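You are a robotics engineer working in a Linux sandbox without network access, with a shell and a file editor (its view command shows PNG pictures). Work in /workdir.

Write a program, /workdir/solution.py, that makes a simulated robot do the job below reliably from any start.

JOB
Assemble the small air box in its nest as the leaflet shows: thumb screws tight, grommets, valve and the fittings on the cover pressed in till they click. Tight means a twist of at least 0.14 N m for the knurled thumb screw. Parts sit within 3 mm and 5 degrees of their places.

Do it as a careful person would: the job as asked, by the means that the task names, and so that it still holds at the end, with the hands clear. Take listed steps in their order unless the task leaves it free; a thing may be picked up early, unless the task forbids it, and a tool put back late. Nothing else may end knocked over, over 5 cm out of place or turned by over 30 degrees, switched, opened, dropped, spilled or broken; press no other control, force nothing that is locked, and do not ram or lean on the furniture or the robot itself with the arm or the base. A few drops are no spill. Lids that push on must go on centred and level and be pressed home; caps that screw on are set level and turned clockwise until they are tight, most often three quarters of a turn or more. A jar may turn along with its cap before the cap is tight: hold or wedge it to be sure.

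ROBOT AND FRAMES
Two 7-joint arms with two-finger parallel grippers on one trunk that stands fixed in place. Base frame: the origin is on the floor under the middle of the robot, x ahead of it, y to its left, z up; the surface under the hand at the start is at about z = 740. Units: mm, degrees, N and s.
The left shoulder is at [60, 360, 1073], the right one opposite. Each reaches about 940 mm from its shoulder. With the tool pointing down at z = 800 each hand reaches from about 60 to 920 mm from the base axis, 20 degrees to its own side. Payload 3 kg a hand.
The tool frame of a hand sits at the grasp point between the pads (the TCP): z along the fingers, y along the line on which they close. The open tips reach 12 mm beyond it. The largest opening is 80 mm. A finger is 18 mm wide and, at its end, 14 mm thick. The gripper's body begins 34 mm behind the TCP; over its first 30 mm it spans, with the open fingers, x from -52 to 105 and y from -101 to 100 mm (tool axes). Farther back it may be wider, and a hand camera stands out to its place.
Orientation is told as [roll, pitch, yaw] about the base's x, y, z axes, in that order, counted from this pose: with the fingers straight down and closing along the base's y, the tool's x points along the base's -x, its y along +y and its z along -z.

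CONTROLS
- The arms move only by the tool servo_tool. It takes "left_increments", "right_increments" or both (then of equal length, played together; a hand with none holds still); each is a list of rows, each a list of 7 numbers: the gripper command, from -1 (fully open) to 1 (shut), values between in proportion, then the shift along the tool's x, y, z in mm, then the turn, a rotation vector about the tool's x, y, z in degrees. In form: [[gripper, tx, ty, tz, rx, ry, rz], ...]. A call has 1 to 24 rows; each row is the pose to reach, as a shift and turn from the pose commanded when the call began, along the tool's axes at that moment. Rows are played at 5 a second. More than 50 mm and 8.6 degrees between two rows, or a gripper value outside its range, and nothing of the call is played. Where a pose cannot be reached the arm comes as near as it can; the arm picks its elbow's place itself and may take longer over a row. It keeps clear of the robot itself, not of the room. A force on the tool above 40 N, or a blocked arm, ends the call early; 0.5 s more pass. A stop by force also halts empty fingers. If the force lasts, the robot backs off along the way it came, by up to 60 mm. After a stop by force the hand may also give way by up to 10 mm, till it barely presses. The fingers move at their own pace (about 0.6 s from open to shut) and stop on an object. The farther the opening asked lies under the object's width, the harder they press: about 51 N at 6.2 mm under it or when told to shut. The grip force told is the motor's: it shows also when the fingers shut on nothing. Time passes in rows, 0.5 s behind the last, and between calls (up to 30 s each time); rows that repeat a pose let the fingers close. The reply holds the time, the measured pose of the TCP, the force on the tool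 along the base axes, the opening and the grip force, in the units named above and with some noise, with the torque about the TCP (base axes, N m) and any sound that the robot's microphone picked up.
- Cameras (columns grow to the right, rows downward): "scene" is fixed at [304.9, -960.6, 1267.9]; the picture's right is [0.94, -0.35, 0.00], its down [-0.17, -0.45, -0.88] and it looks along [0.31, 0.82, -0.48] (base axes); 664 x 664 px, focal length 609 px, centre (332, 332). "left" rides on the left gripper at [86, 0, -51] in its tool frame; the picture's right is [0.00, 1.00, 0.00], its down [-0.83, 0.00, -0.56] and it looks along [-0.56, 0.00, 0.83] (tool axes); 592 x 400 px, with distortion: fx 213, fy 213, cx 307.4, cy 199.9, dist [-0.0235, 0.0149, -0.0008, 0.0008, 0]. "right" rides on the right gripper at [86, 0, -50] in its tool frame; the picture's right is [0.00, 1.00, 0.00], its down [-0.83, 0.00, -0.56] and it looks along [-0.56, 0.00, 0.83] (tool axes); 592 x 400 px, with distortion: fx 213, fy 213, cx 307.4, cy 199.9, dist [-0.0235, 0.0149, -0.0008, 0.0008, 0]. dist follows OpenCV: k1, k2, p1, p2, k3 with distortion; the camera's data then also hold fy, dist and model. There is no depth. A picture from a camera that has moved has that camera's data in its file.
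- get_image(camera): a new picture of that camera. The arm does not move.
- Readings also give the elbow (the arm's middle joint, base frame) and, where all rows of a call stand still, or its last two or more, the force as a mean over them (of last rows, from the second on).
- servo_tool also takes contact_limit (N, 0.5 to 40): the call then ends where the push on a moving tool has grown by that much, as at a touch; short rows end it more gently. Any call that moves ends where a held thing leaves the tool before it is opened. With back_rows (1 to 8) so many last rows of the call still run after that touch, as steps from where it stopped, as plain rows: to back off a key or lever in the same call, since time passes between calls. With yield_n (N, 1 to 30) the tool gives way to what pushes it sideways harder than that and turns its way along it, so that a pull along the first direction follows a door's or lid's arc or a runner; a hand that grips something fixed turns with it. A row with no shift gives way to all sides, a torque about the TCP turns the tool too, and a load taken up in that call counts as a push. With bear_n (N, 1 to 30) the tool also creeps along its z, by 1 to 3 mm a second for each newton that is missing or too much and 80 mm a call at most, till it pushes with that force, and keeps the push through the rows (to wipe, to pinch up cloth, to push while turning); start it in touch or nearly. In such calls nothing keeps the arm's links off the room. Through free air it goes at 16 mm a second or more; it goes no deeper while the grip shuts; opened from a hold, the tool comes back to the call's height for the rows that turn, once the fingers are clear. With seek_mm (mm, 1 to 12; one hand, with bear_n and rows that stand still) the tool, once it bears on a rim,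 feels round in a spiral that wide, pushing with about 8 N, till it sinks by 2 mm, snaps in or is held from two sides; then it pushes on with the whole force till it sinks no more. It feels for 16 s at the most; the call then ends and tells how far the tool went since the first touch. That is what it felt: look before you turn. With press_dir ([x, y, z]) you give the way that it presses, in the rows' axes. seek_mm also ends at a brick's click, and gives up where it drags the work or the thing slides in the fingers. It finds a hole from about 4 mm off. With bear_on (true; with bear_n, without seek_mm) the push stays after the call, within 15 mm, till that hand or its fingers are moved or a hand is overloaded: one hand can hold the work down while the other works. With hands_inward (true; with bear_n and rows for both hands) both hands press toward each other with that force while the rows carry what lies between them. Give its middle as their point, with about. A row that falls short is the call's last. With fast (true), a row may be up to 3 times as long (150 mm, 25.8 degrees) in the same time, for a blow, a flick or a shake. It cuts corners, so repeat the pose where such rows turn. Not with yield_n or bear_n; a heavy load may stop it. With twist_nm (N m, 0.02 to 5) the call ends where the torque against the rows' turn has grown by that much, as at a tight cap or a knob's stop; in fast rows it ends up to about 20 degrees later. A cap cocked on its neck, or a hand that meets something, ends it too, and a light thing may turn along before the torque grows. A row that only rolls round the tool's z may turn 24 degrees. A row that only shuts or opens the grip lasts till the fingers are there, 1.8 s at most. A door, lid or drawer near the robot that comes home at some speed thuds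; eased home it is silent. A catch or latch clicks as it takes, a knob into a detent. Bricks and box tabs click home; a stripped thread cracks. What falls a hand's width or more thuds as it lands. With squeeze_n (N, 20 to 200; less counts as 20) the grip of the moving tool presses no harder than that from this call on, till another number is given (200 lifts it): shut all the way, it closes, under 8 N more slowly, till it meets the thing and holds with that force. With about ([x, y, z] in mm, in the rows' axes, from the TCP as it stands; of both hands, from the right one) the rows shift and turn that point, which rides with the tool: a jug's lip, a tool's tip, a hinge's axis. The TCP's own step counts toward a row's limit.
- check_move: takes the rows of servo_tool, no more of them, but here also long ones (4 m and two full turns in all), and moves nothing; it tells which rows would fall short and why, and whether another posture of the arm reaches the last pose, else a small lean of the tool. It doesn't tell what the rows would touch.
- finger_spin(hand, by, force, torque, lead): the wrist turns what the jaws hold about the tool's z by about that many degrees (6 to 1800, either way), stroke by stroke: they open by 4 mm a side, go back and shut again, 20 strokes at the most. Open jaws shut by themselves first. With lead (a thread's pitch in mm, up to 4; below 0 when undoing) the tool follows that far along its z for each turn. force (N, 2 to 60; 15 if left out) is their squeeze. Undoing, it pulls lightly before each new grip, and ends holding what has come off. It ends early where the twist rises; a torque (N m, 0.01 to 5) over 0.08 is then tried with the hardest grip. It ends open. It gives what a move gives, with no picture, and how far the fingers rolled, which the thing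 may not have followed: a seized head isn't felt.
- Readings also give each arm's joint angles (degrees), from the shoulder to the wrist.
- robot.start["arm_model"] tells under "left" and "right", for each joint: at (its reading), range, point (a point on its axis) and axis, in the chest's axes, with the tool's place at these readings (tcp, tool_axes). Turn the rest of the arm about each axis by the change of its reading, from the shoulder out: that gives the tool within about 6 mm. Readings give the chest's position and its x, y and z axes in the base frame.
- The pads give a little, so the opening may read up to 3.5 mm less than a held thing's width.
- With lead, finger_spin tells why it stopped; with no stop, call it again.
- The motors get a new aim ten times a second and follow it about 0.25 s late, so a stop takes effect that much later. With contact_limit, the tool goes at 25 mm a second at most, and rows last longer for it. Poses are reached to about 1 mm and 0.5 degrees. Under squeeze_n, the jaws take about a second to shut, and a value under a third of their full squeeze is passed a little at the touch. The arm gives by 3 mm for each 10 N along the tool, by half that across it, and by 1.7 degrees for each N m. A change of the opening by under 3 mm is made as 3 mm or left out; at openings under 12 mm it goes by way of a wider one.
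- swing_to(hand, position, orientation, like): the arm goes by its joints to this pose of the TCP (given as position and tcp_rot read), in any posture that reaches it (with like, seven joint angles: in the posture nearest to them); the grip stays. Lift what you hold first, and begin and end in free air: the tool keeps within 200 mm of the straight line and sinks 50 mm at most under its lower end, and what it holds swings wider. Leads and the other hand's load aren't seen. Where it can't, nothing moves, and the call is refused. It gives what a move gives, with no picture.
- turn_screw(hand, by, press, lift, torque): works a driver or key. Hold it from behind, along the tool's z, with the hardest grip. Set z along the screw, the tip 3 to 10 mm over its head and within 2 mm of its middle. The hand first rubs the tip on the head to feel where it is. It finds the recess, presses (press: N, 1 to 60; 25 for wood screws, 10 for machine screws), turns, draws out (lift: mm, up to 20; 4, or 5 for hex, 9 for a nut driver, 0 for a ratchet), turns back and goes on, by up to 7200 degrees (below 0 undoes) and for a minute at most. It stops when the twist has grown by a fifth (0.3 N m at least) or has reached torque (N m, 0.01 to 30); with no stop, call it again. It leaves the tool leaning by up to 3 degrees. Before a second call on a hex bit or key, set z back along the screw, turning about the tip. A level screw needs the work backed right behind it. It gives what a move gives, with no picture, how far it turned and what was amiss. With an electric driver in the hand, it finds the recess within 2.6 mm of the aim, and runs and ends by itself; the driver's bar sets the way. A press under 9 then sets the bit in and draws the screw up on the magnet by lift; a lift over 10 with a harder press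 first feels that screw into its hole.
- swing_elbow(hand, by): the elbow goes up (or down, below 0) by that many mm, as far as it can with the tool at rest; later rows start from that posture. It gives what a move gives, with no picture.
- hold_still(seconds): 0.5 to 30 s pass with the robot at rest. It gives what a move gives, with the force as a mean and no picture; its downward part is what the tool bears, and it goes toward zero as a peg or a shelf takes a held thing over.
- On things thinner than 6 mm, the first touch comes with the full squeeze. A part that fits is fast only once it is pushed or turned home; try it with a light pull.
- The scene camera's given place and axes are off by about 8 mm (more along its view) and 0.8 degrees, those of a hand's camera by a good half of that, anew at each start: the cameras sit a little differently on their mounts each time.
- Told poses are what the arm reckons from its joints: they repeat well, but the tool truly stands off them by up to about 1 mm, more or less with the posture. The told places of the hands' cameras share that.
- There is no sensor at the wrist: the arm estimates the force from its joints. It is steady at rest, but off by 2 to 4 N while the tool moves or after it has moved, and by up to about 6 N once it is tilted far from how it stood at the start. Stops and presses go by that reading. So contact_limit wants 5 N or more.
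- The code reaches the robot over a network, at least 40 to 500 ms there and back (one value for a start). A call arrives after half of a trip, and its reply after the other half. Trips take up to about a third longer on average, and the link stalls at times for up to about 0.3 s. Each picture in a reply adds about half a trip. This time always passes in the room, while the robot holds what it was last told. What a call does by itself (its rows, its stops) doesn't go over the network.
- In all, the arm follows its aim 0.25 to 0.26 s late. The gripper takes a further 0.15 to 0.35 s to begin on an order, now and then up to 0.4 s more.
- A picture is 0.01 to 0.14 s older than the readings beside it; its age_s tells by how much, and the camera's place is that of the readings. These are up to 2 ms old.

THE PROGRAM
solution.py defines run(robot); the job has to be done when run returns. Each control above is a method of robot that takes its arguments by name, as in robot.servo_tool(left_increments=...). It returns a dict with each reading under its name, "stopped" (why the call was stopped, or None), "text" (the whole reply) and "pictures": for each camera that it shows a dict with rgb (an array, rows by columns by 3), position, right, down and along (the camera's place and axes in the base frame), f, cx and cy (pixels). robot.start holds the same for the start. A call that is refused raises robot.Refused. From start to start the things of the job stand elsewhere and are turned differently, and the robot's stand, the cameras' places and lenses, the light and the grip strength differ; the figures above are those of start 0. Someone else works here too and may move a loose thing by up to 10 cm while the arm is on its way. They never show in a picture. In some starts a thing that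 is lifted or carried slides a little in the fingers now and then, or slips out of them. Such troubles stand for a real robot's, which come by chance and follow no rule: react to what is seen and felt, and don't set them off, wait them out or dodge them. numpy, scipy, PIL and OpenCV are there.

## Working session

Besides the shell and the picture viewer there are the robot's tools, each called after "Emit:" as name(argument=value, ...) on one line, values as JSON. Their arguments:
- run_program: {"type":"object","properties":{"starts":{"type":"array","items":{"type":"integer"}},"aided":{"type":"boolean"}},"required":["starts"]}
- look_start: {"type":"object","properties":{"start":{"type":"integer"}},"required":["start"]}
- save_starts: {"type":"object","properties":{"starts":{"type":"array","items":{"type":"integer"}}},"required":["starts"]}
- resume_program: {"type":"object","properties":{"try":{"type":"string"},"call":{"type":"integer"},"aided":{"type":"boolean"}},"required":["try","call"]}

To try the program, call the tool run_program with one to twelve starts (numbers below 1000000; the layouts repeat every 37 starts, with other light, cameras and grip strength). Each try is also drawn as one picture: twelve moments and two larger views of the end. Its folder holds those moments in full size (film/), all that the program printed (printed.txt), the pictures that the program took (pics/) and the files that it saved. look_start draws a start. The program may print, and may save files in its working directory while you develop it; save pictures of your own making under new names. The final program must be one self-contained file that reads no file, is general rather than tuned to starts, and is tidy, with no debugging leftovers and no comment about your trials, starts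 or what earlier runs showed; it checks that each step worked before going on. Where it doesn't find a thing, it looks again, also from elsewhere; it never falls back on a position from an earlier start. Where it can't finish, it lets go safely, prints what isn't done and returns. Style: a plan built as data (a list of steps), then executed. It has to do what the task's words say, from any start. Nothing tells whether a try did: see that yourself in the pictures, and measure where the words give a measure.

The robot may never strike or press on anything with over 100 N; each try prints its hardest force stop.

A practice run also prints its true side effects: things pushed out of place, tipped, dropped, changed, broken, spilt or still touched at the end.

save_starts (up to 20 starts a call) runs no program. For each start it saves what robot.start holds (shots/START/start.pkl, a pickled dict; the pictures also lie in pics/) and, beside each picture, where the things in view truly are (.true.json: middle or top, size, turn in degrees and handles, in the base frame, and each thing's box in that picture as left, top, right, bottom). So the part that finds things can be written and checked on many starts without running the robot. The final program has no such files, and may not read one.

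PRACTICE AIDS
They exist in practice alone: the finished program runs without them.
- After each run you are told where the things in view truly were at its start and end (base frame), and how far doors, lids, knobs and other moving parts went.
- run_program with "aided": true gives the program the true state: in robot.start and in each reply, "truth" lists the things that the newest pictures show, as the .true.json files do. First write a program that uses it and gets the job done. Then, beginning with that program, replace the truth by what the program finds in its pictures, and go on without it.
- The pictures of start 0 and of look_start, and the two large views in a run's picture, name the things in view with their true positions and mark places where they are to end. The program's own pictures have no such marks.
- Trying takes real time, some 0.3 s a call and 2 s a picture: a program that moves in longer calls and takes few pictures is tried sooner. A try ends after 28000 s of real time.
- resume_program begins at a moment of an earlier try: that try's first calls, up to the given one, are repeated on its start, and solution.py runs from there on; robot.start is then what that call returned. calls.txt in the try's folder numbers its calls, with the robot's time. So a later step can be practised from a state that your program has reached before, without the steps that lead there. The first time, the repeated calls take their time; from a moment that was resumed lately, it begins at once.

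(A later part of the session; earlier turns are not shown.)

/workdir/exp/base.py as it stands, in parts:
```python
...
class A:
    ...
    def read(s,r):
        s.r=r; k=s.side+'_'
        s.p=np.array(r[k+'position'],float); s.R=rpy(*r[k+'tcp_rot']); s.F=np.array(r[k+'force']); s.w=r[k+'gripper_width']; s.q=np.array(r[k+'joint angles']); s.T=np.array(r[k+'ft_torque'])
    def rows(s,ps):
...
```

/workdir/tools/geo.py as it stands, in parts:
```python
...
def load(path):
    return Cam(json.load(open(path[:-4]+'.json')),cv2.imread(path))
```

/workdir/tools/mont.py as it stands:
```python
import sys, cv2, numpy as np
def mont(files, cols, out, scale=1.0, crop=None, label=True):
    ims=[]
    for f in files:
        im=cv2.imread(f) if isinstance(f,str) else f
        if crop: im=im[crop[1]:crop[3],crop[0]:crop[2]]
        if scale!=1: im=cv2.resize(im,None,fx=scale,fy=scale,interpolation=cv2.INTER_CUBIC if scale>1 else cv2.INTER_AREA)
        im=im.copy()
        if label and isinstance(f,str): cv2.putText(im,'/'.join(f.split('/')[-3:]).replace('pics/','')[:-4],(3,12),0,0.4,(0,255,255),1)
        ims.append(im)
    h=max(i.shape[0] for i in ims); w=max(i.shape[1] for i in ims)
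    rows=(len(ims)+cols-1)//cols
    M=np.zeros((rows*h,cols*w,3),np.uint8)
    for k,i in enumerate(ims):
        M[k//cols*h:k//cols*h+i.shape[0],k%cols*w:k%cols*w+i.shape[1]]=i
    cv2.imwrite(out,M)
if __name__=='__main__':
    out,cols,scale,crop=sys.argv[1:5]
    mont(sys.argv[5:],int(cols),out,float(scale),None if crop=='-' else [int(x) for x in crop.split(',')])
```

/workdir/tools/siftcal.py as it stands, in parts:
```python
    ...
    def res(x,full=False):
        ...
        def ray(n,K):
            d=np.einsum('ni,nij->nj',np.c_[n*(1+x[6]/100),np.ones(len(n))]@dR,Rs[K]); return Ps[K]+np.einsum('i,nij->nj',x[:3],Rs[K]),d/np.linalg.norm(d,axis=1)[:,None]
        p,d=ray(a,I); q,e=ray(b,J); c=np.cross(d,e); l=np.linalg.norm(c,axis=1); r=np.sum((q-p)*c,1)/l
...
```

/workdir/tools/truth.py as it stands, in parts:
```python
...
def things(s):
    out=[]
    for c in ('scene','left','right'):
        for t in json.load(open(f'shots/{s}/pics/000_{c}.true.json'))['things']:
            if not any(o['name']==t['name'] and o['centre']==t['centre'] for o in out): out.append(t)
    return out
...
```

View /workdir/v/a.png

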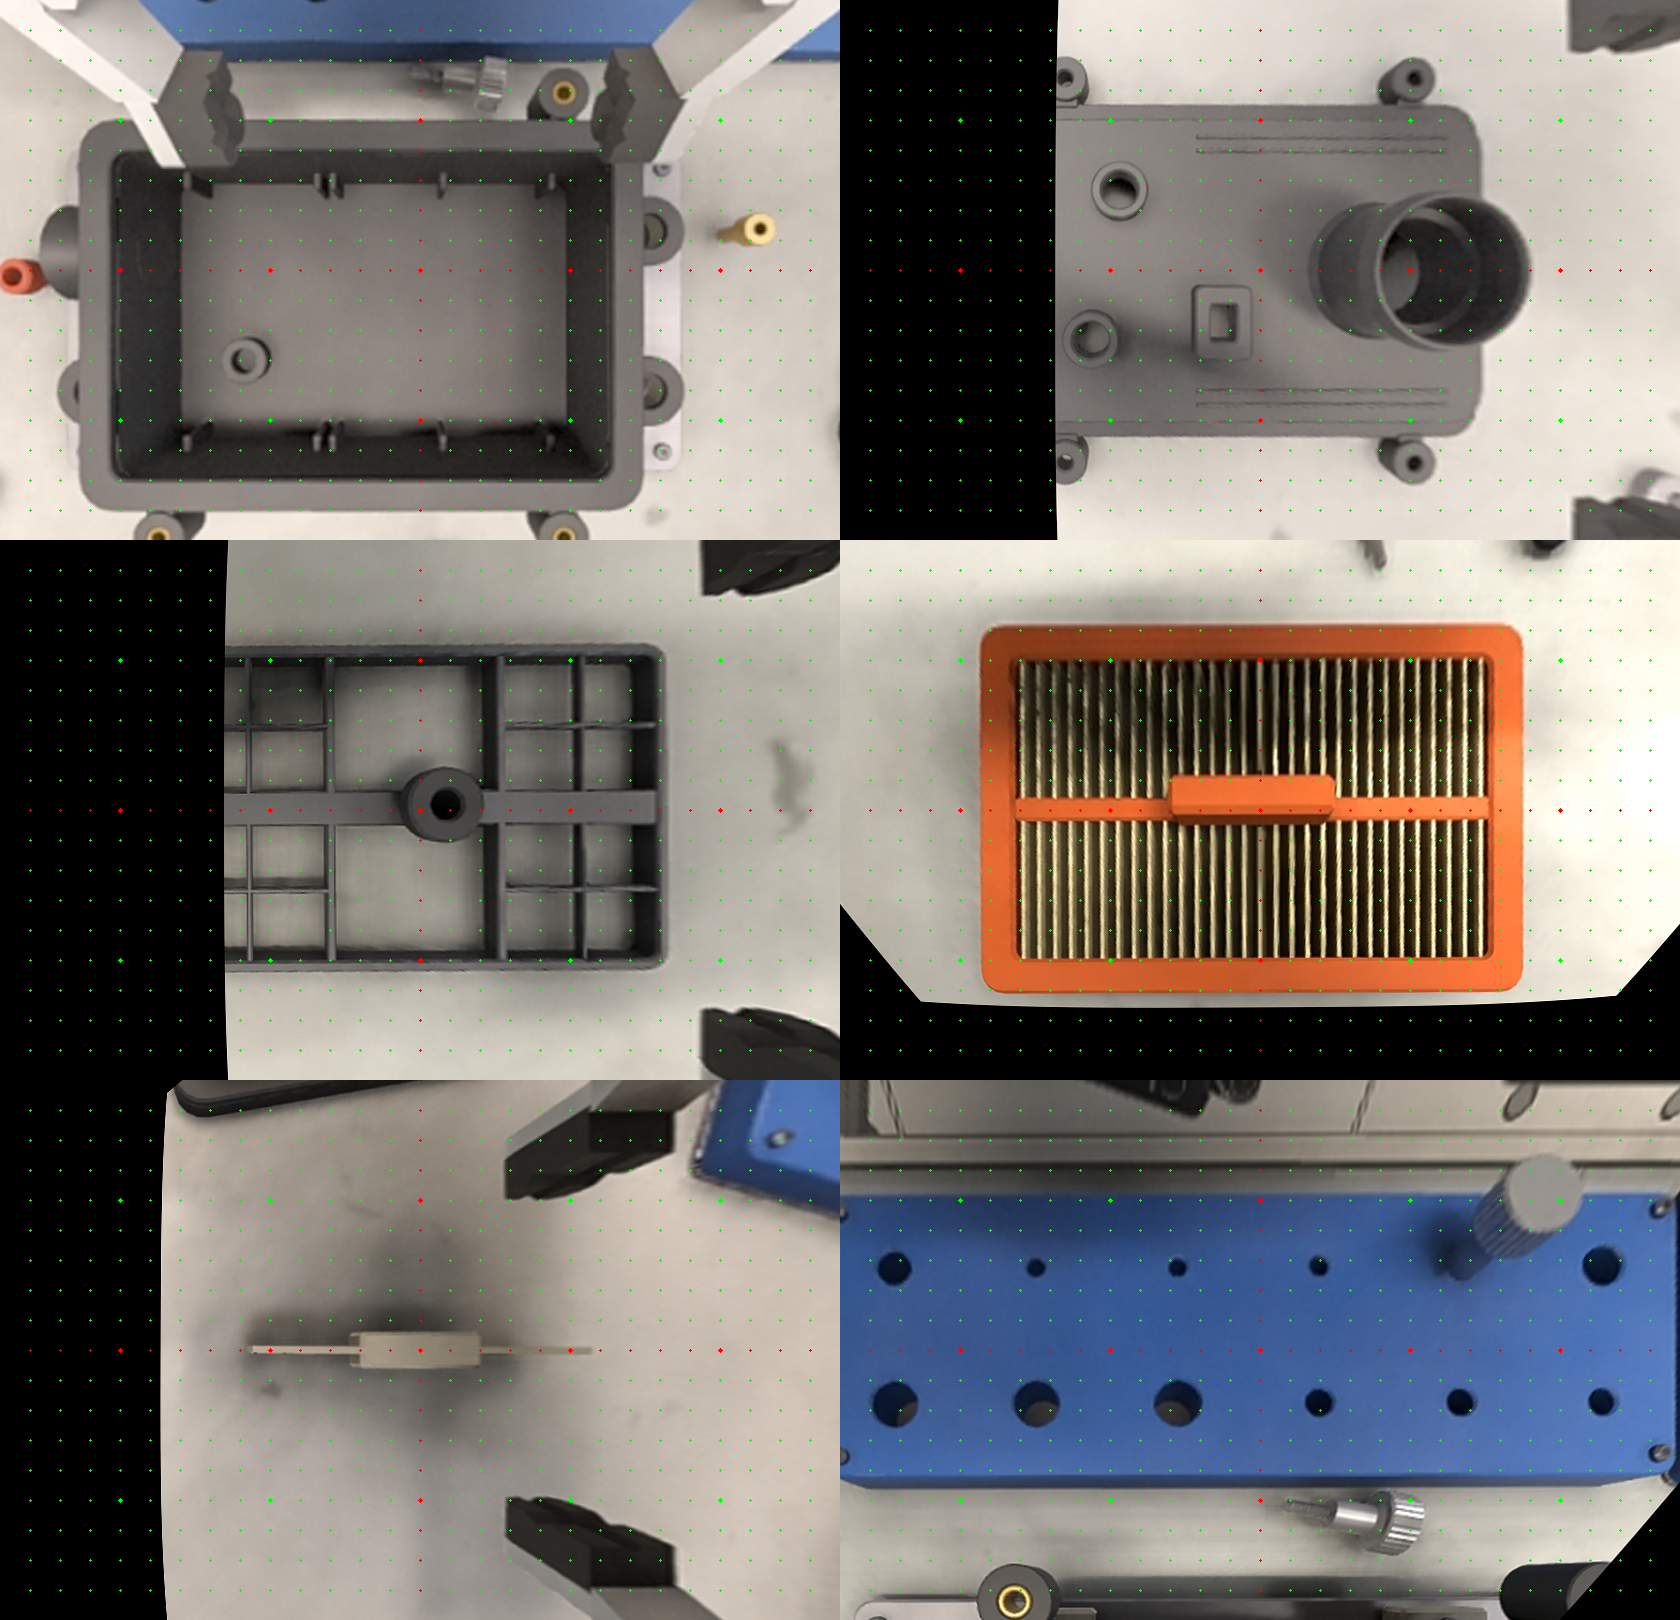

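View /workdir/v/b.png

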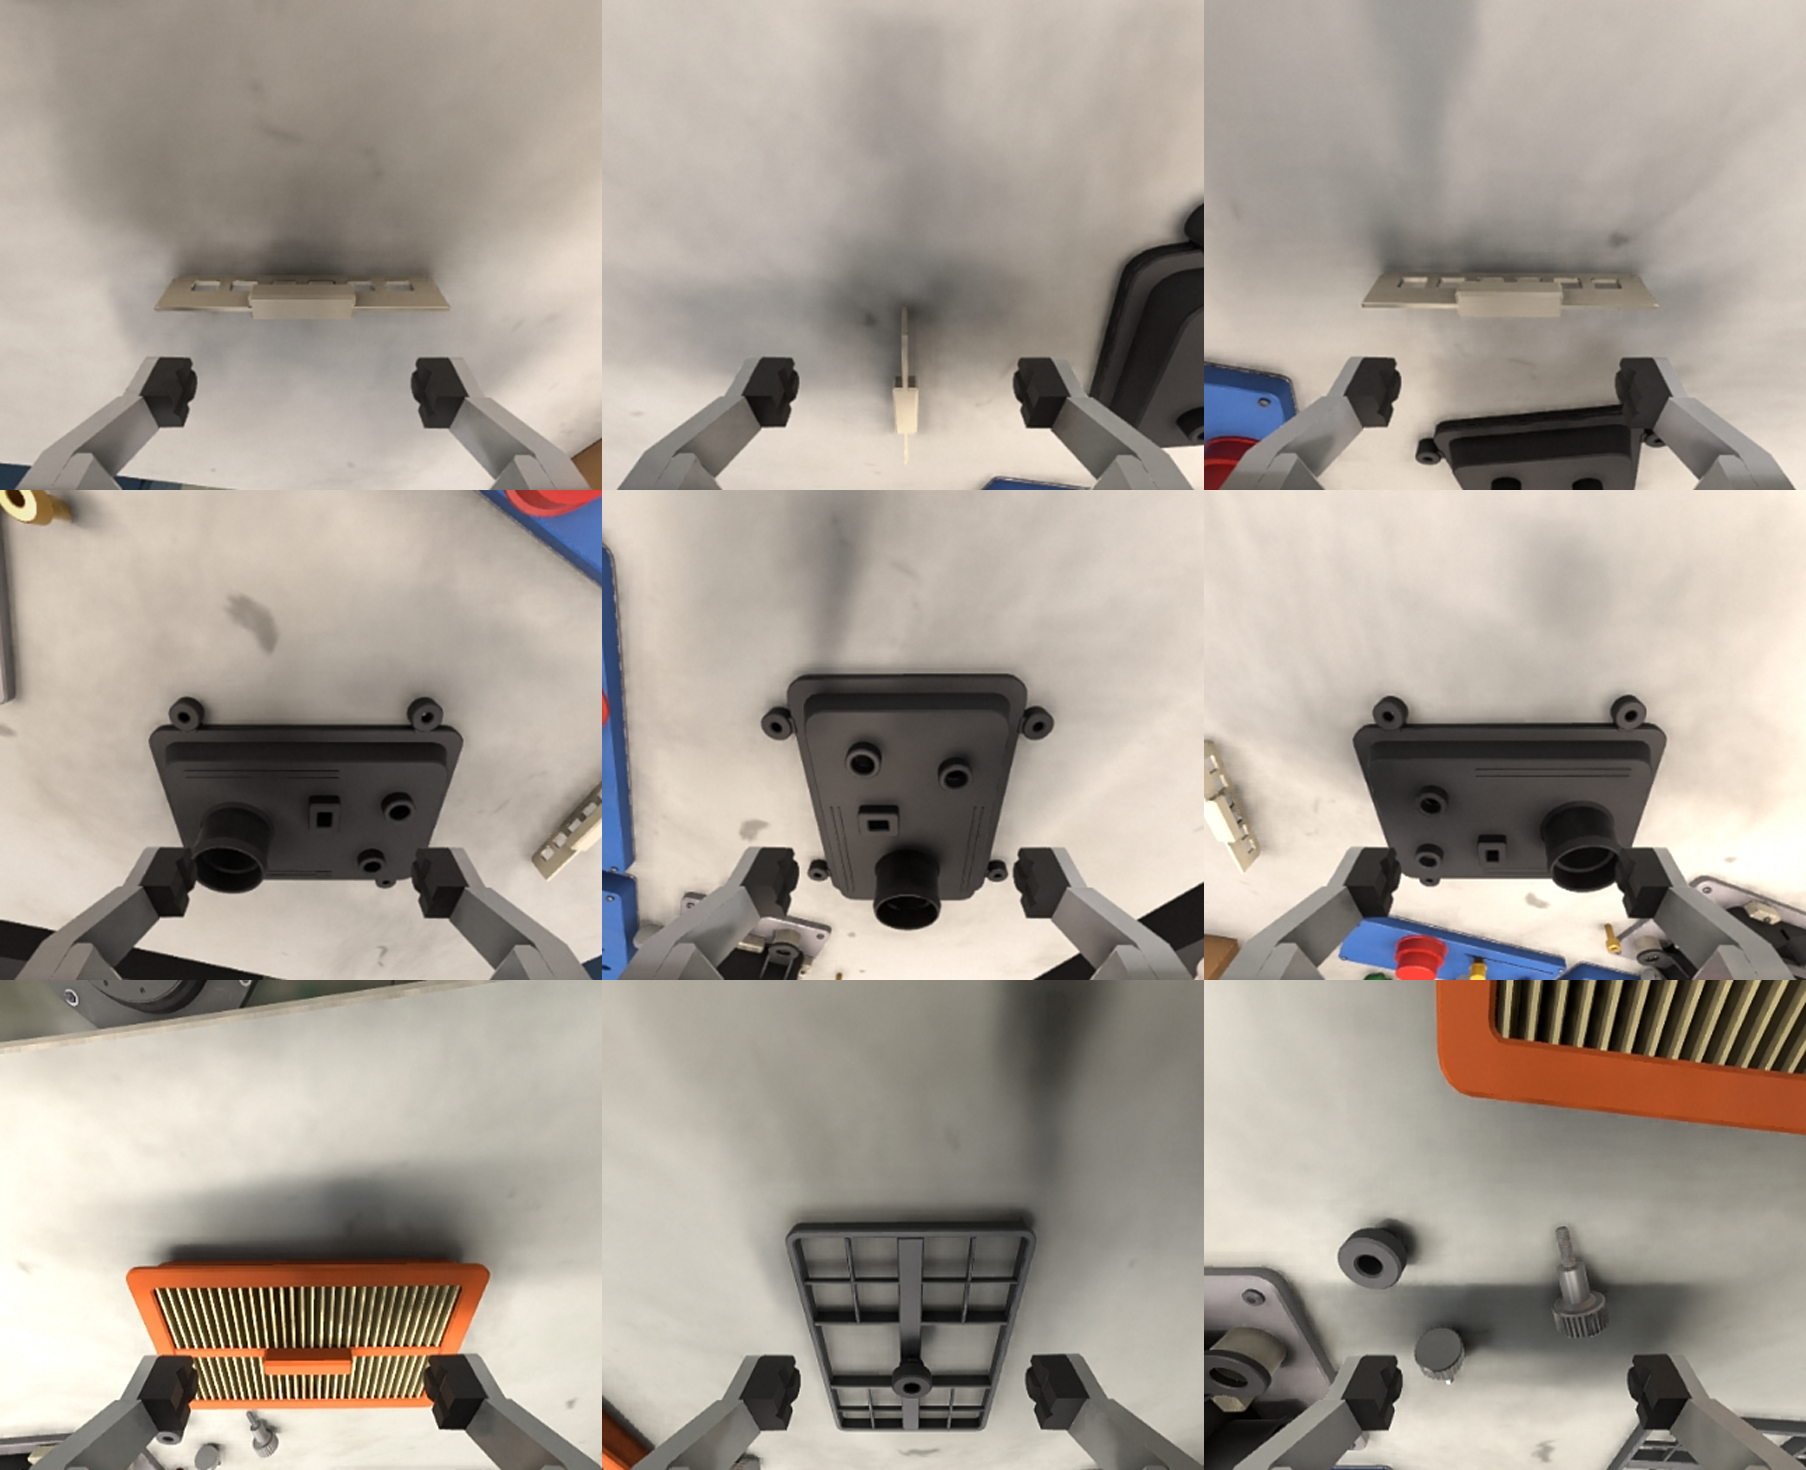

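```bash
cd /workdir; mkdir -p src; cat > src/10_geom.py <<'E'
import itertools
from dataclasses import dataclass, field

import cv2
import numpy as np
from scipy import ndimage
from scipy.spatial.transform import Rotation

cv2.setNumThreads(1)

# ------------------------------------------------------------------ geometry

X, Y, Z = np.eye(3)
DOWN = np.diag([-1.0, 1.0, -1.0])       # the tool's axes at roll = pitch = yaw = 0
TABLE = 740.0


def unit(v):
    return v / np.maximum(np.linalg.norm(v, axis=-1, keepdims=True), 1e-9)


def turn(axis, degrees):
    return Rotation.from_rotvec(np.multiply.outer(np.radians(degrees), axis)).as_matrix()


def rotvec(R):
    return Rotation.from_matrix(R).as_rotvec(degrees=True)


def angle(a, b):
    return np.degrees(np.arccos(np.clip(np.sum(unit(a) * unit(b), -1), -1, 1)))


def swing(a, b):
    """The least rotation that takes direction a to direction b."""
    axis = np.cross(a, b)
    if np.linalg.norm(axis) < 1e-6:
        axis = np.cross(a, X if abs(a[0]) < 0.9 else Y)
    return turn(unit(axis), angle(a, b))


def frame(p=(0, 0, 0), R=np.eye(3)):
    T = np.zeros(np.broadcast_shapes(np.shape(p)[:-1], np.shape(R)[:-2]) + (4, 4))
    T[..., :3, :3], T[..., :3, 3], T[..., 3, 3] = R, p, 1
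    return T


def flat(x, y, z, yaw=0.0):
    return frame((x, y, z), turn(Z, yaw))


def inverse(T):
    R = np.swapaxes(T[..., :3, :3], -1, -2)
    return frame(-(R @ T[..., :3, 3:])[..., 0], R)


def place(T, points):
    return np.asarray(points, float) @ T[:3, :3].T + T[:3, 3]


def shifted(T, by):
    return frame(T[..., :3, 3] + by, T[..., :3, :3])


def twisted(T, R, about):
    """T turned by R about a point."""
    return frame(about + R @ (T[:3, 3] - about), R @ T[:3, :3])


def heading(T):
    return np.degrees(np.arctan2(T[1, 0], T[0, 0]))


def tilt(T):
    return angle(T[..., :3, 2], Z)


def gap(A, B):
    """Distance and angle between two frames."""
    return np.linalg.norm(A[:3, 3] - B[:3, 3]), np.linalg.norm(rotvec(A[:3, :3].T @ B[:3, :3]))

E
cat > src/20_shape.py <<'E'

# -------------------------------------------------------------------- shapes

class Piece:
    """A convex body between two polygons. It hides and blocks if solid, and shows edges if drawn."""

    def __init__(self, low, high, at=(0, 0), T=np.eye(4), solid=True, drawn=True, hole=False, colour=None):
        self.low, self.high = place(T, low + (*at, 0)), place(T, high + (*at, 0))
        self.solid, self.drawn, self.hole, self.colour = solid and not hole, drawn, hole, colour
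        self.up = T[:3, 2]
        self.sides = unit(np.cross(np.roll(self.low, -1, 0) - self.low, self.high - self.low))
        self.normals = np.vstack([self.sides, self.up, -self.up])
        self.offsets = np.sum(self.normals * np.vstack([self.low, self.high[0], self.low[0]]), 1)

    def depth(self, points):
        return np.min(self.offsets - points @ self.normals.T, axis=1)

    def edges(self, step):
        """Rows of point, tangent, the two faces' normals and the length that each stands for."""
        up = np.broadcast_to(self.up, self.low.shape)
        sets = [(self.high, np.roll(self.high, -1, 0), up, up if self.hole else self.sides)]
        if not self.hole:
            sets += [(self.low, np.roll(self.low, -1, 0), -up, self.sides),
                     (self.low, self.high, np.roll(self.sides, 1, 0), self.sides)]
        a, b, n1, n2 = map(np.vstack, zip(*sets))
        length = np.linalg.norm(b - a, axis=1)
        count = np.maximum(1, (length / step + 0.43).astype(int))
        i = np.repeat(np.arange(len(a)), count)
        t = np.concatenate([(np.arange(n) + 0.5) / n for n in count])[:, None]
        return np.c_[a[i] + (b - a)[i] * t, unit(b - a)[i], n1[i], n2[i], (length / count)[i]]

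    def surface(self, step):
        """Rows of point and normal, spread over the faces."""
        def spread(a, b, count):
            return a + (b - a) * np.linspace(0, 1, count)[:, None, None]

        def count(a, b):
            return int(np.linalg.norm(a - b, axis=-1).max() / step) + 2

        rows = []
        for i, normal in enumerate(self.sides):
            a, b = np.array([self.low[i], self.high[i]]), np.array([self.low[i - len(self.low) + 1],
                                                                     self.high[i - len(self.low) + 1]])
            rims = spread(a, b, count(a, b))[:-1]
            rows.append((spread(rims[:, 0], rims[:, 1], count(*a)), normal))
        rims = np.vstack([wall[[0, -1]].transpose(1, 0, 2) for wall, _ in rows])
        for rim, normal in ((rims[:, 0], -self.up), (rims[:, 1], self.up)):
            rows.append((spread(rim, rim.mean(0), count(rim, rim.mean(0))), normal))
        rows = np.vstack([np.c_[p.reshape(-1, 3), np.tile(n, (p.size // 3, 1))] for p, n in rows])
        cells = np.c_[np.round(rows[:, :3] / (0.8 * step)), np.round(rows[:, 3:] @ self.up)]
        return rows[np.sort(np.unique(cells, axis=0, return_index=True)[1])]


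def rod(z0, z1, d0, d1=None, sides=24, **options):
    """A cylinder or cone, by its heights and diameters."""
    a = (np.arange(sides) + 0.5) * 2 * np.pi / sides
    ring = np.c_[np.cos(a), np.sin(a), 0 * a] / (1 + np.cos(np.pi / sides))
    return Piece(ring * d0 + z0 * Z, ring * (d1 or d0) + z1 * Z, **options)


def slab(z0, z1, lx, ly, corner=0.0, taper=0.0, **options):
    """A block, by its heights and sides; its corners may be round and its top smaller."""
    def outline(less, z):
        points = []
        for k, sign in enumerate(((1, 1), (-1, 1), (-1, -1), (1, -1))):
            for a in np.radians(90 * k + np.linspace(0, 90, 5 if corner else 1)):
                middle = np.multiply(sign, (lx / 2 - corner - less, ly / 2 - corner - less))
                points.append((middle[0] + corner * np.cos(a), middle[1] + corner * np.sin(a), z))
        return np.array(points)
    return Piece(outline(0, z0), outline(taper, z1), **options)


def bore(z, d, **options):
    return rod(z - 1, z, d, hole=True, **options)


def window(z, lx, ly, corner=0.0, **options):
    return slab(z - 1, z, lx, ly, corner, hole=True, **options)


def lathe(*steps):
    """Rods stacked along z; each step is (height of its top, diameter[, top diameter])."""
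    return [rod(z0, *step) for z0, step in zip([0] + [s[0] for s in steps], steps)]


ALONG_X = frame(R=turn(Y, 90))          # lays a piece's z along x; its "at" is then (-z, y)


class Shape:
    """A rigid thing: samples of its edges and its surface, and the planes that bound it."""

    def __init__(self, pieces, step=2.0):
        self.solids = [p for p in pieces if p.solid]
        self.normals = np.vstack([p.normals for p in self.solids])
        self.offsets = np.concatenate([p.offsets for p in self.solids])
        self.firsts = np.cumsum([0] + [len(p.offsets) for p in self.solids[:-1]])
        drawn = [(p, p.edges(step)) for p in pieces if p.drawn]
        rows = np.vstack([e for _, e in drawn])
        holes = np.concatenate([[p.hole] * len(e) for p, e in drawn])
        keep = self.depth(rows[:, :3] + 0.2 * unit(rows[:, 6:9] + rows[:, 9:12])) < 0
        for a, b in ((6, 9), (9, 6)):       # where pieces join flush there is no edge
            keep &= holes | (self.depth(rows[:, :3] + 0.4 * rows[:, a:a + 3] - 0.1 * rows[:, b:b + 3]) < 0) \
                | (np.sum(rows[:, 6:9] * rows[:, 9:12], 1) > 0.8)
        self.points, self.tangents, self.face1, self.face2, self.lengths = np.split(rows[keep], [3, 6, 9, 12], 1)
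        self.lengths = self.lengths[:, 0]
        self.sharp = holes[keep] | (np.sum(self.face1 * self.face2, 1) < 0.8)
        faces = [(p, p.surface(max(step, 2.5))) for p in self.solids]
        rows = np.vstack([s for _, s in faces])
        outer = self.depth(rows[:, :3] + 0.3 * rows[:, 3:]) < 0
        self.skin, self.skin_normals = rows[outer, :3], rows[outer, 3:]
        self.skin_colours = np.array([p.colour or "" for p, s in faces for _ in s])[outer]
        self.middle = (self.skin.min(0) + self.skin.max(0)) / 2
        self.radius = np.linalg.norm(self.skin - self.middle, axis=1).max()

    def depth(self, points):
        """How far points lie inside the shape (below 0: outside)."""
        return np.max([p.depth(points) for p in self.solids], axis=0)

    def hides(self, points, eye, slack=0.3):
        """Which points the shape hides from the eye (both in the shape's frame)."""
        if not len(points):
            return np.zeros(0, bool)
        normals, room = self.normals.astype("f4"), (self.offsets - slack - self.normals @ eye).astype("f4")
        closing = (points - eye).astype("f4") @ normals.T
        t = room / np.where(np.abs(closing) < 1e-6, np.float32(1e-6), closing)
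        enter = np.maximum.reduceat(np.where(closing <= -1e-6, t, np.float32(0)), self.firsts, axis=1)
        leave = np.minimum.reduceat(np.where(closing > -1e-6, t, np.float32(1)), self.firsts, axis=1)
        return np.any(enter < leave, axis=1)

    def outline(self, eye):
        """The edge samples that the eye sees, and which of them are on the silhouette."""
        sight = eye - self.points
        front1, front2 = np.sum(self.face1 * sight, 1) > 0, np.sum(self.face2 * sight, 1) > 0
        i = np.flatnonzero((front1 != front2) | (self.sharp & front1))
        i = i[~self.hides(self.points[i], eye)]
        return i, (front1 != front2)[i]

E
cat > src/30_view.py <<'E'

# ------------------------------------------------------------------ pictures

def hand_boxes(opening):
    """The hand as boxes (low corner, high corner) in the tool frame."""
    boxes = [((-32, -101, -100), (32, 101, -34)), ((66, -16, -74), (105, 16, -40))]
    for side in (1, -1):
        for x, inner, outer, z0, z1 in ((9, 0, 14, -6, 12), (10, 4, 20, -16, -6), (10.5, 8, 27, -34, -16)):
            y0, y1 = sorted((side * (opening / 2 + inner), side * (opening / 2 + outer)))
            boxes.append(((-x, y0, z0), (x, y1, z1)))
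    return np.array(boxes, float)


def sample(image, uv, how=cv2.INTER_LINEAR):
    """The image's values at pixel positions (0 outside it)."""
    at = np.asarray(uv, "f4").reshape(-1, 2)
    padded = np.pad(at, ((0, -len(at) % 256 or 256), (0, 0))).reshape(-1, 256, 2)
    values = cv2.remap(image, padded, None, how).reshape(-1, *image.shape[2:])
    return values[:len(at)].reshape(uv.shape[:-1] + image.shape[2:])


class View:
    """A picture with its camera. The mount holds the correction to the camera's told place."""

    def __init__(self, picture, mount, tool=None, opening=80.0):
        self.rgb, self.mount, self.tool, self.opening = picture["rgb"], mount, tool, opening
        u, _, vt = np.linalg.svd(np.array([picture[k] for k in ("right", "down", "along")], float).T)
        self.told = frame(picture["position"], u @ vt)
        self.f = np.array([picture["f"], picture.get("fy", picture["f"])], float)
        self.centre = np.array([picture["cx"], picture["cy"]], float)
        self.dist = np.array(picture.get("dist", [0] * 5), float)
        self._edges = self._free = self._colours = None

    @property
    def pose(self):
        return self.told @ self.mount

    @property
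    def eye(self):
        return self.pose[:3, 3]

    def project(self, points):
        pose = self.pose
        q = (points - pose[:3, 3]) @ pose[:3, :3]
        z = np.maximum(q[..., 2], 1e-3)
        x, y = np.clip(q[..., 0] / z, -2.5, 2.5), np.clip(q[..., 1] / z, -2.5, 2.5)
        k1, k2, p1, p2, k3 = self.dist
        r2 = x * x + y * y
        radial = 1 + r2 * (k1 + r2 * (k2 + r2 * k3))
        return np.stack([x * radial + 2 * p1 * x * y + p2 * (r2 + 2 * x * x),
                         y * radial + p1 * (r2 + 2 * y * y) + 2 * p2 * x * y], -1) * self.f + self.centre

    def rays(self, uv):
        xy = cv2.undistortPoints(((np.reshape(uv, (-1, 1, 2)) - self.centre) / self.f), np.eye(3), self.dist)
        return unit(np.c_[xy[:, 0], np.ones(len(xy))]) @ self.pose[:3, :3].T

    @property
    def free(self):
        """Where the picture is not covered by the camera's own hand."""
        if self._free is None:
            self._free = np.zeros(self.rgb.shape[:2], "u1")
            self._free[3:-3, 3:-3] = 1
            if self.tool is not None:
                covered = np.zeros_like(self._free)
                covered[352:] = 1
                for box in hand_boxes(self.opening)[2:]:
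                    corners = place(self.tool, list(itertools.product(*box.T)))
                    cv2.fillConvexPoly(covered, cv2.convexHull(np.round(self.project(corners)).astype("i4")), 1)
                self._free[cv2.dilate(covered, np.ones((7, 7), "u1")) > 0] = 0
        return self._free

    def shows(self, points):
        return sample(self.free, self.project(points), cv2.INTER_NEAREST) > 0

    @property
    def edges(self):
        """Each pixel's relative contrast, as a vector at twice its gradient's angle."""
        if self._edges is None:
            image = cv2.GaussianBlur(self.rgb.astype("f4"), (0, 0), 0.6)
            gx, gy = (cv2.Scharr(image, -1, *d, scale=1 / 32) for d in ((1, 0), (0, 1)))
            doubled = np.dstack([(gx * gx - gy * gy).mean(2), (2 * gx * gy).mean(2)])
            level = cv2.blur(image.mean(2), (5, 5)) + 60
            self._edges = doubled / (np.sqrt(np.hypot(doubled[..., 0], doubled[..., 1]) + 1e-6) * level)[..., None]
        return self._edges

    def forget(self):
        self._edges = self._colours = None


FAINT = 0.02        # the relative contrast at which an edge counts half


@dataclass(eq=False)
class Thing:
    kind: str
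    shape: Shape
    pose: np.ndarray
    score: float = 0.0

    @property
    def middle(self):
        return place(self.pose, self.shape.middle)

    @property
    def skin(self):
        return place(self.pose, self.shape.skin)

    def at(self, pose):
        return Thing(self.kind, self.shape, pose, self.score)

    def hides(self, points, eye):
        back = inverse(self.pose)
        sight, middle = unit(points - eye), self.middle - eye
        near = np.flatnonzero((np.linalg.norm(np.cross(sight, middle), axis=1) < self.shape.radius)
                              & (np.linalg.norm(points - eye, axis=1) > np.linalg.norm(middle) - self.shape.radius))
        hidden = np.zeros(len(points), bool)
        hidden[near] = self.shape.hides(place(back, points[near]), place(back, eye))
        return hidden


def seen_edges(thing, view, others=()):
    """The thing's edge samples that a view should show, and the weight of each."""
    i, silhouette = thing.shape.outline(place(inverse(thing.pose), view.eye))
    points = place(thing.pose, thing.shape.points[i])
    keep = view.shows(points)
    for other in others:
        keep[keep] = ~other.hides(points[keep], view.eye)
    return i[keep], (thing.shape.lengths[i] * np.where(silhouette, 1.0, 0.6))[keep]


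def edge_pixels(thing, view, i):
    """Edge samples as points, pixels, normals in the picture and pixels per mm along those normals."""
    points = place(thing.pose, thing.shape.points[i])
    uv = view.project(points)
    slopes = np.stack([view.project(points + 0.1 * axis) - uv for axis in (X, Y, Z)], -1) * 10
    along = unit(np.einsum("nij,nj->ni", slopes, thing.shape.tangents[i] @ thing.pose[:3, :3].T))
    normals = np.c_[-along[:, 1], along[:, 0]]
    return points, uv, normals, np.einsum("ni,nij->nj", normals, slopes)


def doubled(normals):
    return np.stack([normals[..., 0] ** 2 - normals[..., 1] ** 2, 2 * normals[..., 0] * normals[..., 1]], -1)


def match_edges(thing, view, i, reach):
    """Looks for each edge sample across its line: its point, pixels per mm, offset in pixels and strength."""
    points, uv, normals, slopes = edge_pixels(thing, view, i)
    steps = np.arange(-np.ceil(reach) - 1, np.ceil(reach) + 2)
    contrast = np.sum(sample(view.edges, uv[:, None] + normals[:, None] * steps[:, None])
                      * doubled(normals)[:, None], -1).clip(0)
    before, here, after = contrast[:, :-2], contrast[:, 1:-1], contrast[:, 2:]
    strength = np.where((here >= before) & (here > after), here ** 2 / (here ** 2 + FAINT ** 2), 0)
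    offsets = steps[1:-1] + 0.5 * (after - before) / np.maximum(2 * here - before - after, 1e-6)
    best = np.argmax(strength * (0.3 + here) / (1 + (offsets / (0.6 * reach)) ** 2), axis=1)
    rows = np.arange(len(i))
    return points, slopes, offsets[rows, best].clip(-reach - 1, reach + 1), strength[rows, best]


def robust_solve(J, offsets, weights, scale, prior, wish=0.0):
    """Least squares with outliers weighed down; prior is each unknown's stiffness toward its wish."""
    x = np.zeros(J.shape[1])
    for _ in range(3):
        w = weights / (1 + ((offsets - J @ x) / scale) ** 2) ** 2
        x = np.linalg.solve(J.T @ (J * w[:, None]) + np.diag(prior), J.T @ (w * offsets) + prior * wish)
    return x


def motion_rows(points, slopes, about):
    """Pixels per mm of shift and per degree of turn about a point."""
    return np.c_[slopes, np.radians(np.cross(points - about, slopes))]


def nudged(T, x, about):
    return shifted(twisted(T, turn(unit(x[3:]), np.linalg.norm(x[3:])), about), x[:3])


ANY_WAY = np.array([1, 1, 1, 0.1, 0.1, 0.1]) * 0.3      # stiffness against shifts and turns in a fit
LEVEL = np.array([0.3, 0.3, 0.3, 1e9, 1e9, 0.03])
RESTING = np.array([0.3, 0.3, 1e9, 1e9, 1e9, 0.03])


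def fit(thing, views, others=(), reaches=(6, 4, 3, 2, 1.5), stiff=ANY_WAY):
    """The thing moved onto the edges in the views. Its score is the share of its edges that are there."""
    thing = thing.at(thing.pose)
    others = [o for o in others if o is not thing]
    seen = looked_from = None
    for reach in reaches:
        if seen is None or gap(looked_from, thing.pose)[0] > 3 or gap(looked_from, thing.pose)[1] > 4:
            seen, looked_from = [(v, *seen_edges(thing, v, others)) for v in views], thing.pose
            seen = [s for s in seen if len(s[1]) > 5]
        if not seen:
            thing.score = 0.0
            return thing
        points, slopes, offsets, strength = map(np.concatenate,
                                                zip(*(match_edges(thing, v, i, reach) for v, i, _ in seen)))
        weights = np.concatenate([w for _, _, w in seen])
        J = motion_rows(points, slopes, thing.middle)
        x = robust_solve(J, offsets, weights * strength, max(0.7 * reach, 1.0), stiff)
        thing.pose = nudged(thing.pose, x, thing.middle)
    thing.score = np.sum(weights * strength * np.exp(-0.5 * ((offsets - J @ x) / 0.8) ** 2)) / (weights.sum() + 15)
    return thing


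def calibrate(things, views, reaches=(8, 6, 4, 3, 2, 2, 1.5)):
    """Fits level things and the mounts of the views' cameras together."""
    mounts = list({id(v.mount): v.mount for v in views}.values())
    prior = np.concatenate([LEVEL] * len(things) + [[0.5] * 3 + [20.0] * 3] * len(mounts))
    for reach in reaches:
        rows = []
        for k, thing in enumerate(things):
            for view in views:
                i, weights = seen_edges(thing, view, [t for t in things if t is not thing])
                if len(i) < 20:
                    continue
                points, slopes, offsets, strength = match_edges(thing, view, i, reach)
                J = np.zeros((len(i), len(prior)))
                J[:, 6 * k:6 * k + 6] = motion_rows(points, slopes, thing.middle)
                m = 6 * (len(things) + [id(a) for a in mounts].index(id(view.mount)))
                J[:, m:m + 6] = -motion_rows(place(inverse(view.pose), points), slopes @ view.pose[:3, :3], 0)
                rows.append((J, offsets, weights * strength))
        x = robust_solve(*map(np.concatenate, zip(*rows)), max(0.7 * reach, 1.0), prior).reshape(-1, 6)
        for thing, step in zip(things, x):
            thing.pose = nudged(thing.pose, step, thing.middle)
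        for mount, step in zip(mounts, x[len(things):]):
            mount[:] = mount @ nudged(np.eye(4), step, np.zeros(3))
    for view in views:
        view._free = None

E
cat > tools/dev.py <<'E'
import sys,pickle,glob,time,re; sys.path.insert(0,'/workdir/tools')
from mont import mont
for _f in sorted(glob.glob('/workdir/src/[1-8]*.py')): exec(compile(open(_f).read(),_f,'exec'))
np.set_printoptions(precision=2,suppress=True,linewidth=170)
def load_views(path,mounts=None):
    mounts=mounts or {'left':np.eye(4),'right':np.eye(4)}; out=[]
    for d in pickle.load(open(path,'rb')):
        v=View(d,mounts[d['side']],frame(d['p'],d['Rt']),d['w']); v.tag=d['tag']; v.side=d['side']; v.raw=d; out.append(v)
    return out,mounts
def overlay(view,things,others=(),focus=None,size=300,pad=1.35,gain=1.0,s=None):
    t=focus or things[0]; uv=view.project(t.skin); uv=uv.clip([0,0],view.rgb.shape[1::-1]); c=(uv.min(0)+uv.max(0))/2; h=max(np.ptp(uv,axis=0).max()/2*pad,12)
    if s: c=np.array(view.rgb.shape[1::-1])/2; k=s; sz=(int(2*c[0]*s),int(2*c[1]*s))
    else: k=size/2/h; sz=(size,size)
    M=np.array([[k,0,sz[0]/2-k*c[0]],[0,k,sz[1]/2-k*c[1]]])
    im=cv2.warpAffine((255*(view.rgb[...,::-1]/255.)**(1/gain)).astype('u1'),M,sz,flags=cv2.INTER_CUBIC)
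    for t in things:
        i,w=seen_edges(t,view,[o for o in list(others)+list(things) if o is not t])
        for p in view.project(place(t.pose,t.shape.points[i]))@M[:,:2].T+M[:,2]:
            cv2.circle(im,tuple(np.round(p*8).astype(int)),7,(255,0,255) if t.kind in('elbow',) else (0,255,0),-1,cv2.LINE_AA,3)
    return im
def near_views(t,views,k=8,dmax=260):
    l=[(np.linalg.norm(v.eye-t.middle),n) for n,v in enumerate(views) if v.shows(t.skin[::7]).mean()>(0.8 if t.shape.radius<45 else 0.4)]
    return [views[n] for d,n in sorted(l)[:k] if d<dmax]
def refine(make,P,inst,reaches=(4,3,3,2,2,1.5,1.5),fixed=(),step=1.5,pr=1.0):
    """inst: list of (thing, views, stiff, others). Optimises the dimensions P (dict) and the poses."""
    keys=[k for k in P if k not in fixed]
    class D:
        def __init__(s,d): s.__dict__.update(d)
    raw=lambda P:np.vstack([p.edges(step) for p in make(D(P)) if p.drawn])
    from scipy.spatial import cKDTree
    for reach in reaches:
        sh=Shape(make(D(P)),step); r0=raw(P); idx=cKDTree(r0[:,:12]).query(np.c_[sh.points,sh.tangents,sh.face1,sh.face2])[1]
        dP=[]
        for k in keys:
            for e in (1e-5,-1e-5):
                r=raw({**P,k:P[k]+e})
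                if len(r)==len(r0): break
            dP.append((r[idx,:3]-r0[idx,:3])/e if len(r)==len(r0) else 0*sh.points)
        dP=np.stack(dP,-1) if keys else np.zeros((len(idx),3,0))
        prior=np.concatenate([s for _,_,s,_ in inst]+[[pr]*len(keys)]); rows=[]
        for n,(t,vs,_,oth) in enumerate(inst):
            t.shape=sh
            for v in vs:
                i,w=seen_edges(t,v,oth)
                if len(i)<6: continue
                pts,sl,off,st=match_edges(t,v,i,reach); J=np.zeros((len(i),len(prior))); J[:,6*n:6*n+6]=motion_rows(pts,sl,t.middle)
                J[:,6*len(inst):]=np.einsum('ni,nik->nk',sl@t.pose[:3,:3],dP[i]); rows.append((J,off,w*st))
        J,off,w=map(np.concatenate,zip(*rows)); x=robust_solve(J,off,w,max(.7*reach,1),prior)
        for n,(t,_,_,_) in enumerate(inst): t.pose=nudged(t.pose,x[6*n:6*n+6],t.middle)
        for k,d in zip(keys,x[6*len(inst):]): P[k]+=d
    sh=Shape(make(D(P)),step)
    for t,vs,s,o in inst: t.shape=sh; t.score=fit(t,vs,o,(1.5,),s).score
    print(inst[0][0].kind,' '.join(f'{k}={v:.1f}' for k,v in P.items()),'rms %.2f'%np.sqrt(np.average(off**2,weights=w)))
    for t,_,_,_ in inst: print('   ',t.pose[:3,3],'mid',t.middle,'yaw %.1f tilt %.1f score %.2f'%(heading(t.pose),tilt(t.pose),t.score))
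    return sh
def mk(kind,make,P,pose,step=1.5):
    class D:
        def __init__(s,d): s.__dict__.update(d)
    return Thing(kind,Shape(make(D(P)),step),pose)
E
cat > tools/m1.py <<'E'
from dev import *
V,M=load_views('runs/008_start0/views.pkl'); W,_=load_views('runs/006_start0/views.pkl',M)
def housing(d):
    P=[slab(d.fz,d.H,d.L,d.W,d.c,solid=False),window(d.H,d.l,d.w,d.ci),slab(0,d.pz,d.PL,d.PW,7,at=(d.px,0)),slab(d.pz,d.floor,178,118,drawn=False)]
    for s in(1,-1):
        P+=[slab(d.floor,d.H,178,3,at=(0,s*(d.w/2+1.5)),drawn=False),slab(d.floor,d.H,3,118,at=(s*(d.l/2+1.5),0),drawn=False),
            slab(d.fz,d.H,d.L-8,(d.W-d.w)/2,at=(0,s*(d.W+d.w)/4),drawn=False),slab(d.fz,d.H,(d.L-d.l)/2,d.W-8,at=(s*(d.L+d.l)/4,0),drawn=False)]
        for t in(1,-1): a=(s*d.lx,t*d.ly); P+=[rod(d.lz,d.lH,d.ld,at=a),bore(d.lH,d.bd,at=a)]
    for a in((-d.ex,-d.ey),(d.ex,d.ey),(d.ex,-d.ey)): P+=[rod(d.ez0,d.ez,d.ed,at=a),bore(d.ez,d.eh,at=a),slab(d.ez0,d.ez,26,d.ed-1,at=(a[0]*0.88,a[1]),drawn=False)]
    P+=[rod(d.floor,d.vz,d.vd,at=(d.vx,d.vy)),bore(d.vz,d.vh,at=(d.vx,d.vy))]
    P+=[rod(-d.il,-88,d.id,T=ALONG_X,at=(-d.iz,d.iy))]
    for x in(d.r1,d.r2,d.r3,d.r4,d.r5):
        for s in(1,-1): P+=[slab(d.floor,d.rz,d.rt,d.w/2-d.ry,at=(x,s*(d.w/2+d.ry)/2))]
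    return P
PH=dict(fz=51,H=55,L=196,W=136,c=12,l=173,w=113,ci=5,pz=6,PL=270,PW=140,px=0,floor=9,lx=70,ly=77,lz=35,lH=55,ld=18,bd=5,ex=117,ey=35,ez0=15,ez=19,ed=28,eh=15,vx=-52,vy=-22,vz=16,vd=20,vh=11,il=115,id=34,iz=30,iy=25,r1=-70,r2=-17,r3=-11,r4=32,r5=75,rz=30,rt=2,ry=49)
def tray1(d):
    P=[slab(0,d.H,d.L,d.W,d.c)]
    for k in range(6):
        P+=[bore(d.H,d.big if k<3 else d.mid,at=(d.x0+d.p*k,d.y0)),bore(d.H,(d.b1,d.sm,d.sm,d.sm,d.sm,d.b2)[k],at=(d.x0+d.p*k,d.y1))]
    return P
PT=dict(H=20,L=288,W=96,c=5,big=16,mid=9.5,sm=6,b1=11,b2=13,x0=-120,p=48,y0=-23,y1=23)
def tray2(d): return [slab(0,d.H,d.L,d.W,d.c),window(d.H,d.sl,d.sw,at=(d.sx,d.sy))]
PU=dict(H=13,L=250,W=96,c=5,sl=114,sw=4,sx=-55,sy=-28)
if __name__=='__main__':
    h=mk('housing',housing,PH,flat(605,-50,740,-90),3); t1=mk('tray1',tray1,PT,flat(775,-50,740,-90),3); t2=mk('tray2',tray2,PU,flat(775,-337,740,-90),3)
    A=V+[w for w in W if w.tag=='box']
    hv=near_views(h,A,30,300); tv=near_views(t1,A,30,300); uv=near_views(t2,A,20,300); print(len(hv),len(tv),len(uv))
    for it in range(3):
        calibrate([h,t1],list(set(hv+tv)),(5,4,3) if it==0 else (3,2,1.5))
        for s in M: print(s,M[s][:3,3],rotvec(M[s][:3,:3]))
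        refine(housing,PH,[(h,hv,RESTING,[t1])],(5,4,3) if it==0 else (3,2,1.5),fixed=('floor',),step=3)
        refine(tray1,PT,[(t1,tv,RESTING,[h])],(5,4,3) if it==0 else (3,2,1.5),step=3)
        refine(tray2,PU,[(t2,uv,RESTING,[h,t1])],(12,8,6,4,3) if it==0 else (3,2,1.5),step=3)
        for t in(h,t1,t2): t.pose[2,3]=740
    pickle.dump((M,PH,PT,PU,h.pose,t1.pose,t2.pose),open('v/m1.pkl','wb'))
    mont([overlay(v,[h,t1,t2],s=1.5,gain=1.5) for v in (V[0],V[2],V[7],V[14])],2,'v/a.png')
E
time python3 tools/m1.py
```

```text
26 16 20
left [-0.75  0.48 -1.59] [ 0.16  0.05 -0.02]
right [-0.36  0.85 -1.32] [-0.07  0.09  0.08]
housing fz=54.6 H=55.0 L=194.5 W=136.3 c=11.1 l=173.3 w=111.2 ci=5.3 pz=6.4 PL=273.5 PW=144.2 px=-0.9 floor=9.0 lx=69.5 ly=77.0 lz=37.9 lH=55.4 ld=17.6 bd=6.0 ex=117.2 ey=34.4 ez0=18.8 ez=18.4 ed=29.4 eh=14.6 vx=-53.6 vy=-22.5 vz=13.0 vd=16.3 vh=14.2 il=118.7 id=35.0 iz=27.9 iy=24.0 r1=-71.5 r2=-17.6 r3=-12.9 r4=31.1 r5=74.0 rz=28.7 rt=0.5 ry=49.6 rms 1.52
    [608.5  -49.66 740.43] mid [608.5  -48.73 768.13] yaw -89.8 tilt 0.0 score 0.35
tray1 H=19.7 L=287.8 W=95.8 c=3.4 big=15.0 mid=8.8 sm=6.6 b1=11.5 b2=12.7 x0=-120.5 p=47.8 y0=-23.1 y1=22.9 rms 1.53
    [775.82 -49.02 739.51] mid [775.82 -49.02 749.37] yaw -89.8 tilt 0.0 score 0.32
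tray2 H=5.4 L=249.3 W=95.1 c=7.1 sl=123.7 sw=3.6 sx=-62.3 sy=-27.5 rms 1.27
    [ 774.46 -339.45  740.  ] mid [ 774.46 -339.45  742.69] yaw -89.9 tilt 0.0 score 0.49
left [-0.61  2.29 -3.79] [ 0.23 -0.06  0.03]
right [ 0.64  2.39 -3.68] [-0.1  -0.21 -0.02]
housing fz=54.9 H=55.0 L=194.6 W=135.5 c=12.2 l=173.4 w=113.6 ci=6.6 pz=5.7 PL=275.8 PW=146.0 px=-1.1 floor=9.0 lx=69.4 ly=76.4 lz=38.5 lH=55.6 ld=17.4 bd=5.5 ex=117.2 ey=33.9 ez0=18.5 ez=18.4 ed=29.4 eh=15.0 vx=-53.3 vy=-23.0 vz=12.7 vd=15.9 vh=14.8 il=119.5 id=34.7 iz=27.4 iy=22.9 r1=-72.5 r2=-18.8 r3=-12.8 r4=31.2 r5=74.1 rz=29.4 rt=0.0 ry=49.4 rms 1.02
    [609.48 -49.66 743.15] mid [609.48 -48.54 770.96] yaw -89.9 tilt 0.0 score 0.45
tray1 H=19.9 L=288.0 W=95.5 c=3.7 big=15.0 mid=8.7 sm=6.5 b1=11.0 b2=12.7 x0=-120.8 p=47.8 y0=-23.1 y1=22.8 rms 1.05
    [775.64 -49.16 742.29] mid [775.64 -49.16 752.26] yaw -89.9 tilt 0.0 score 0.33
tray2 H=8.2 L=249.0 W=95.1 c=7.0 sl=123.9 sw=3.6 sx=-62.3 sy=-27.4 rms 0.91
    [ 774.5  -339.56  740.  ] mid [ 774.5  -339.56  744.12] yaw -89.9 tilt 0.0 score 0.55
left [-0.85  6.35 -7.01] [ 1.06 -0.19  0.16]
right [ 0.95  3.62 -5.67] [-0.13 -0.33  0.15]
housing fz=55.1 H=55.3 L=194.5 W=134.8 c=12.2 l=173.3 w=113.8 ci=6.5 pz=2.8 PL=278.7 PW=147.0 px=-0.3 floor=9.0 lx=69.5 ly=76.4 lz=38.3 lH=55.8 ld=17.4 bd=4.4 ex=117.3 ey=33.8 ez0=18.6 ez=18.6 ed=29.5 eh=15.2 vx=-53.3 vy=-22.3 vz=12.6 vd=15.4 vh=14.8 il=119.9 id=34.2 iz=27.0 iy=23.3 r1=-73.1 r2=-19.2 r3=-13.0 r4=31.0 r5=73.9 rz=29.7 rt=-0.0 ry=49.4 rms 0.93
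    [609.73 -49.67 745.22] mid [609.73 -49.41 773.14] yaw -90.0 tilt 0.0 score 0.50
tray1 H=21.0 L=288.5 W=93.2 c=4.5 big=15.1 mid=8.6 sm=6.4 b1=11.1 b2=12.6 x0=-120.5 p=47.9 y0=-21.7 y1=24.1 rms 1.18
    [774.08 -49.6  743.58] mid [774.08 -49.6  754.06] yaw -90.0 tilt 0.0 score 0.32
tray2 H=10.6 L=248.5 W=94.9 c=6.2 sl=123.8 sw=3.7 sx=-62.4 sy=-27.8 rms 0.85
    [ 774.63 -339.55  740.  ] mid [ 774.63 -339.55  745.29] yaw -90.0 tilt 0.0 score 0.58
real	0m14.354s
user	0m24.306s
sys	0m0.247s
```

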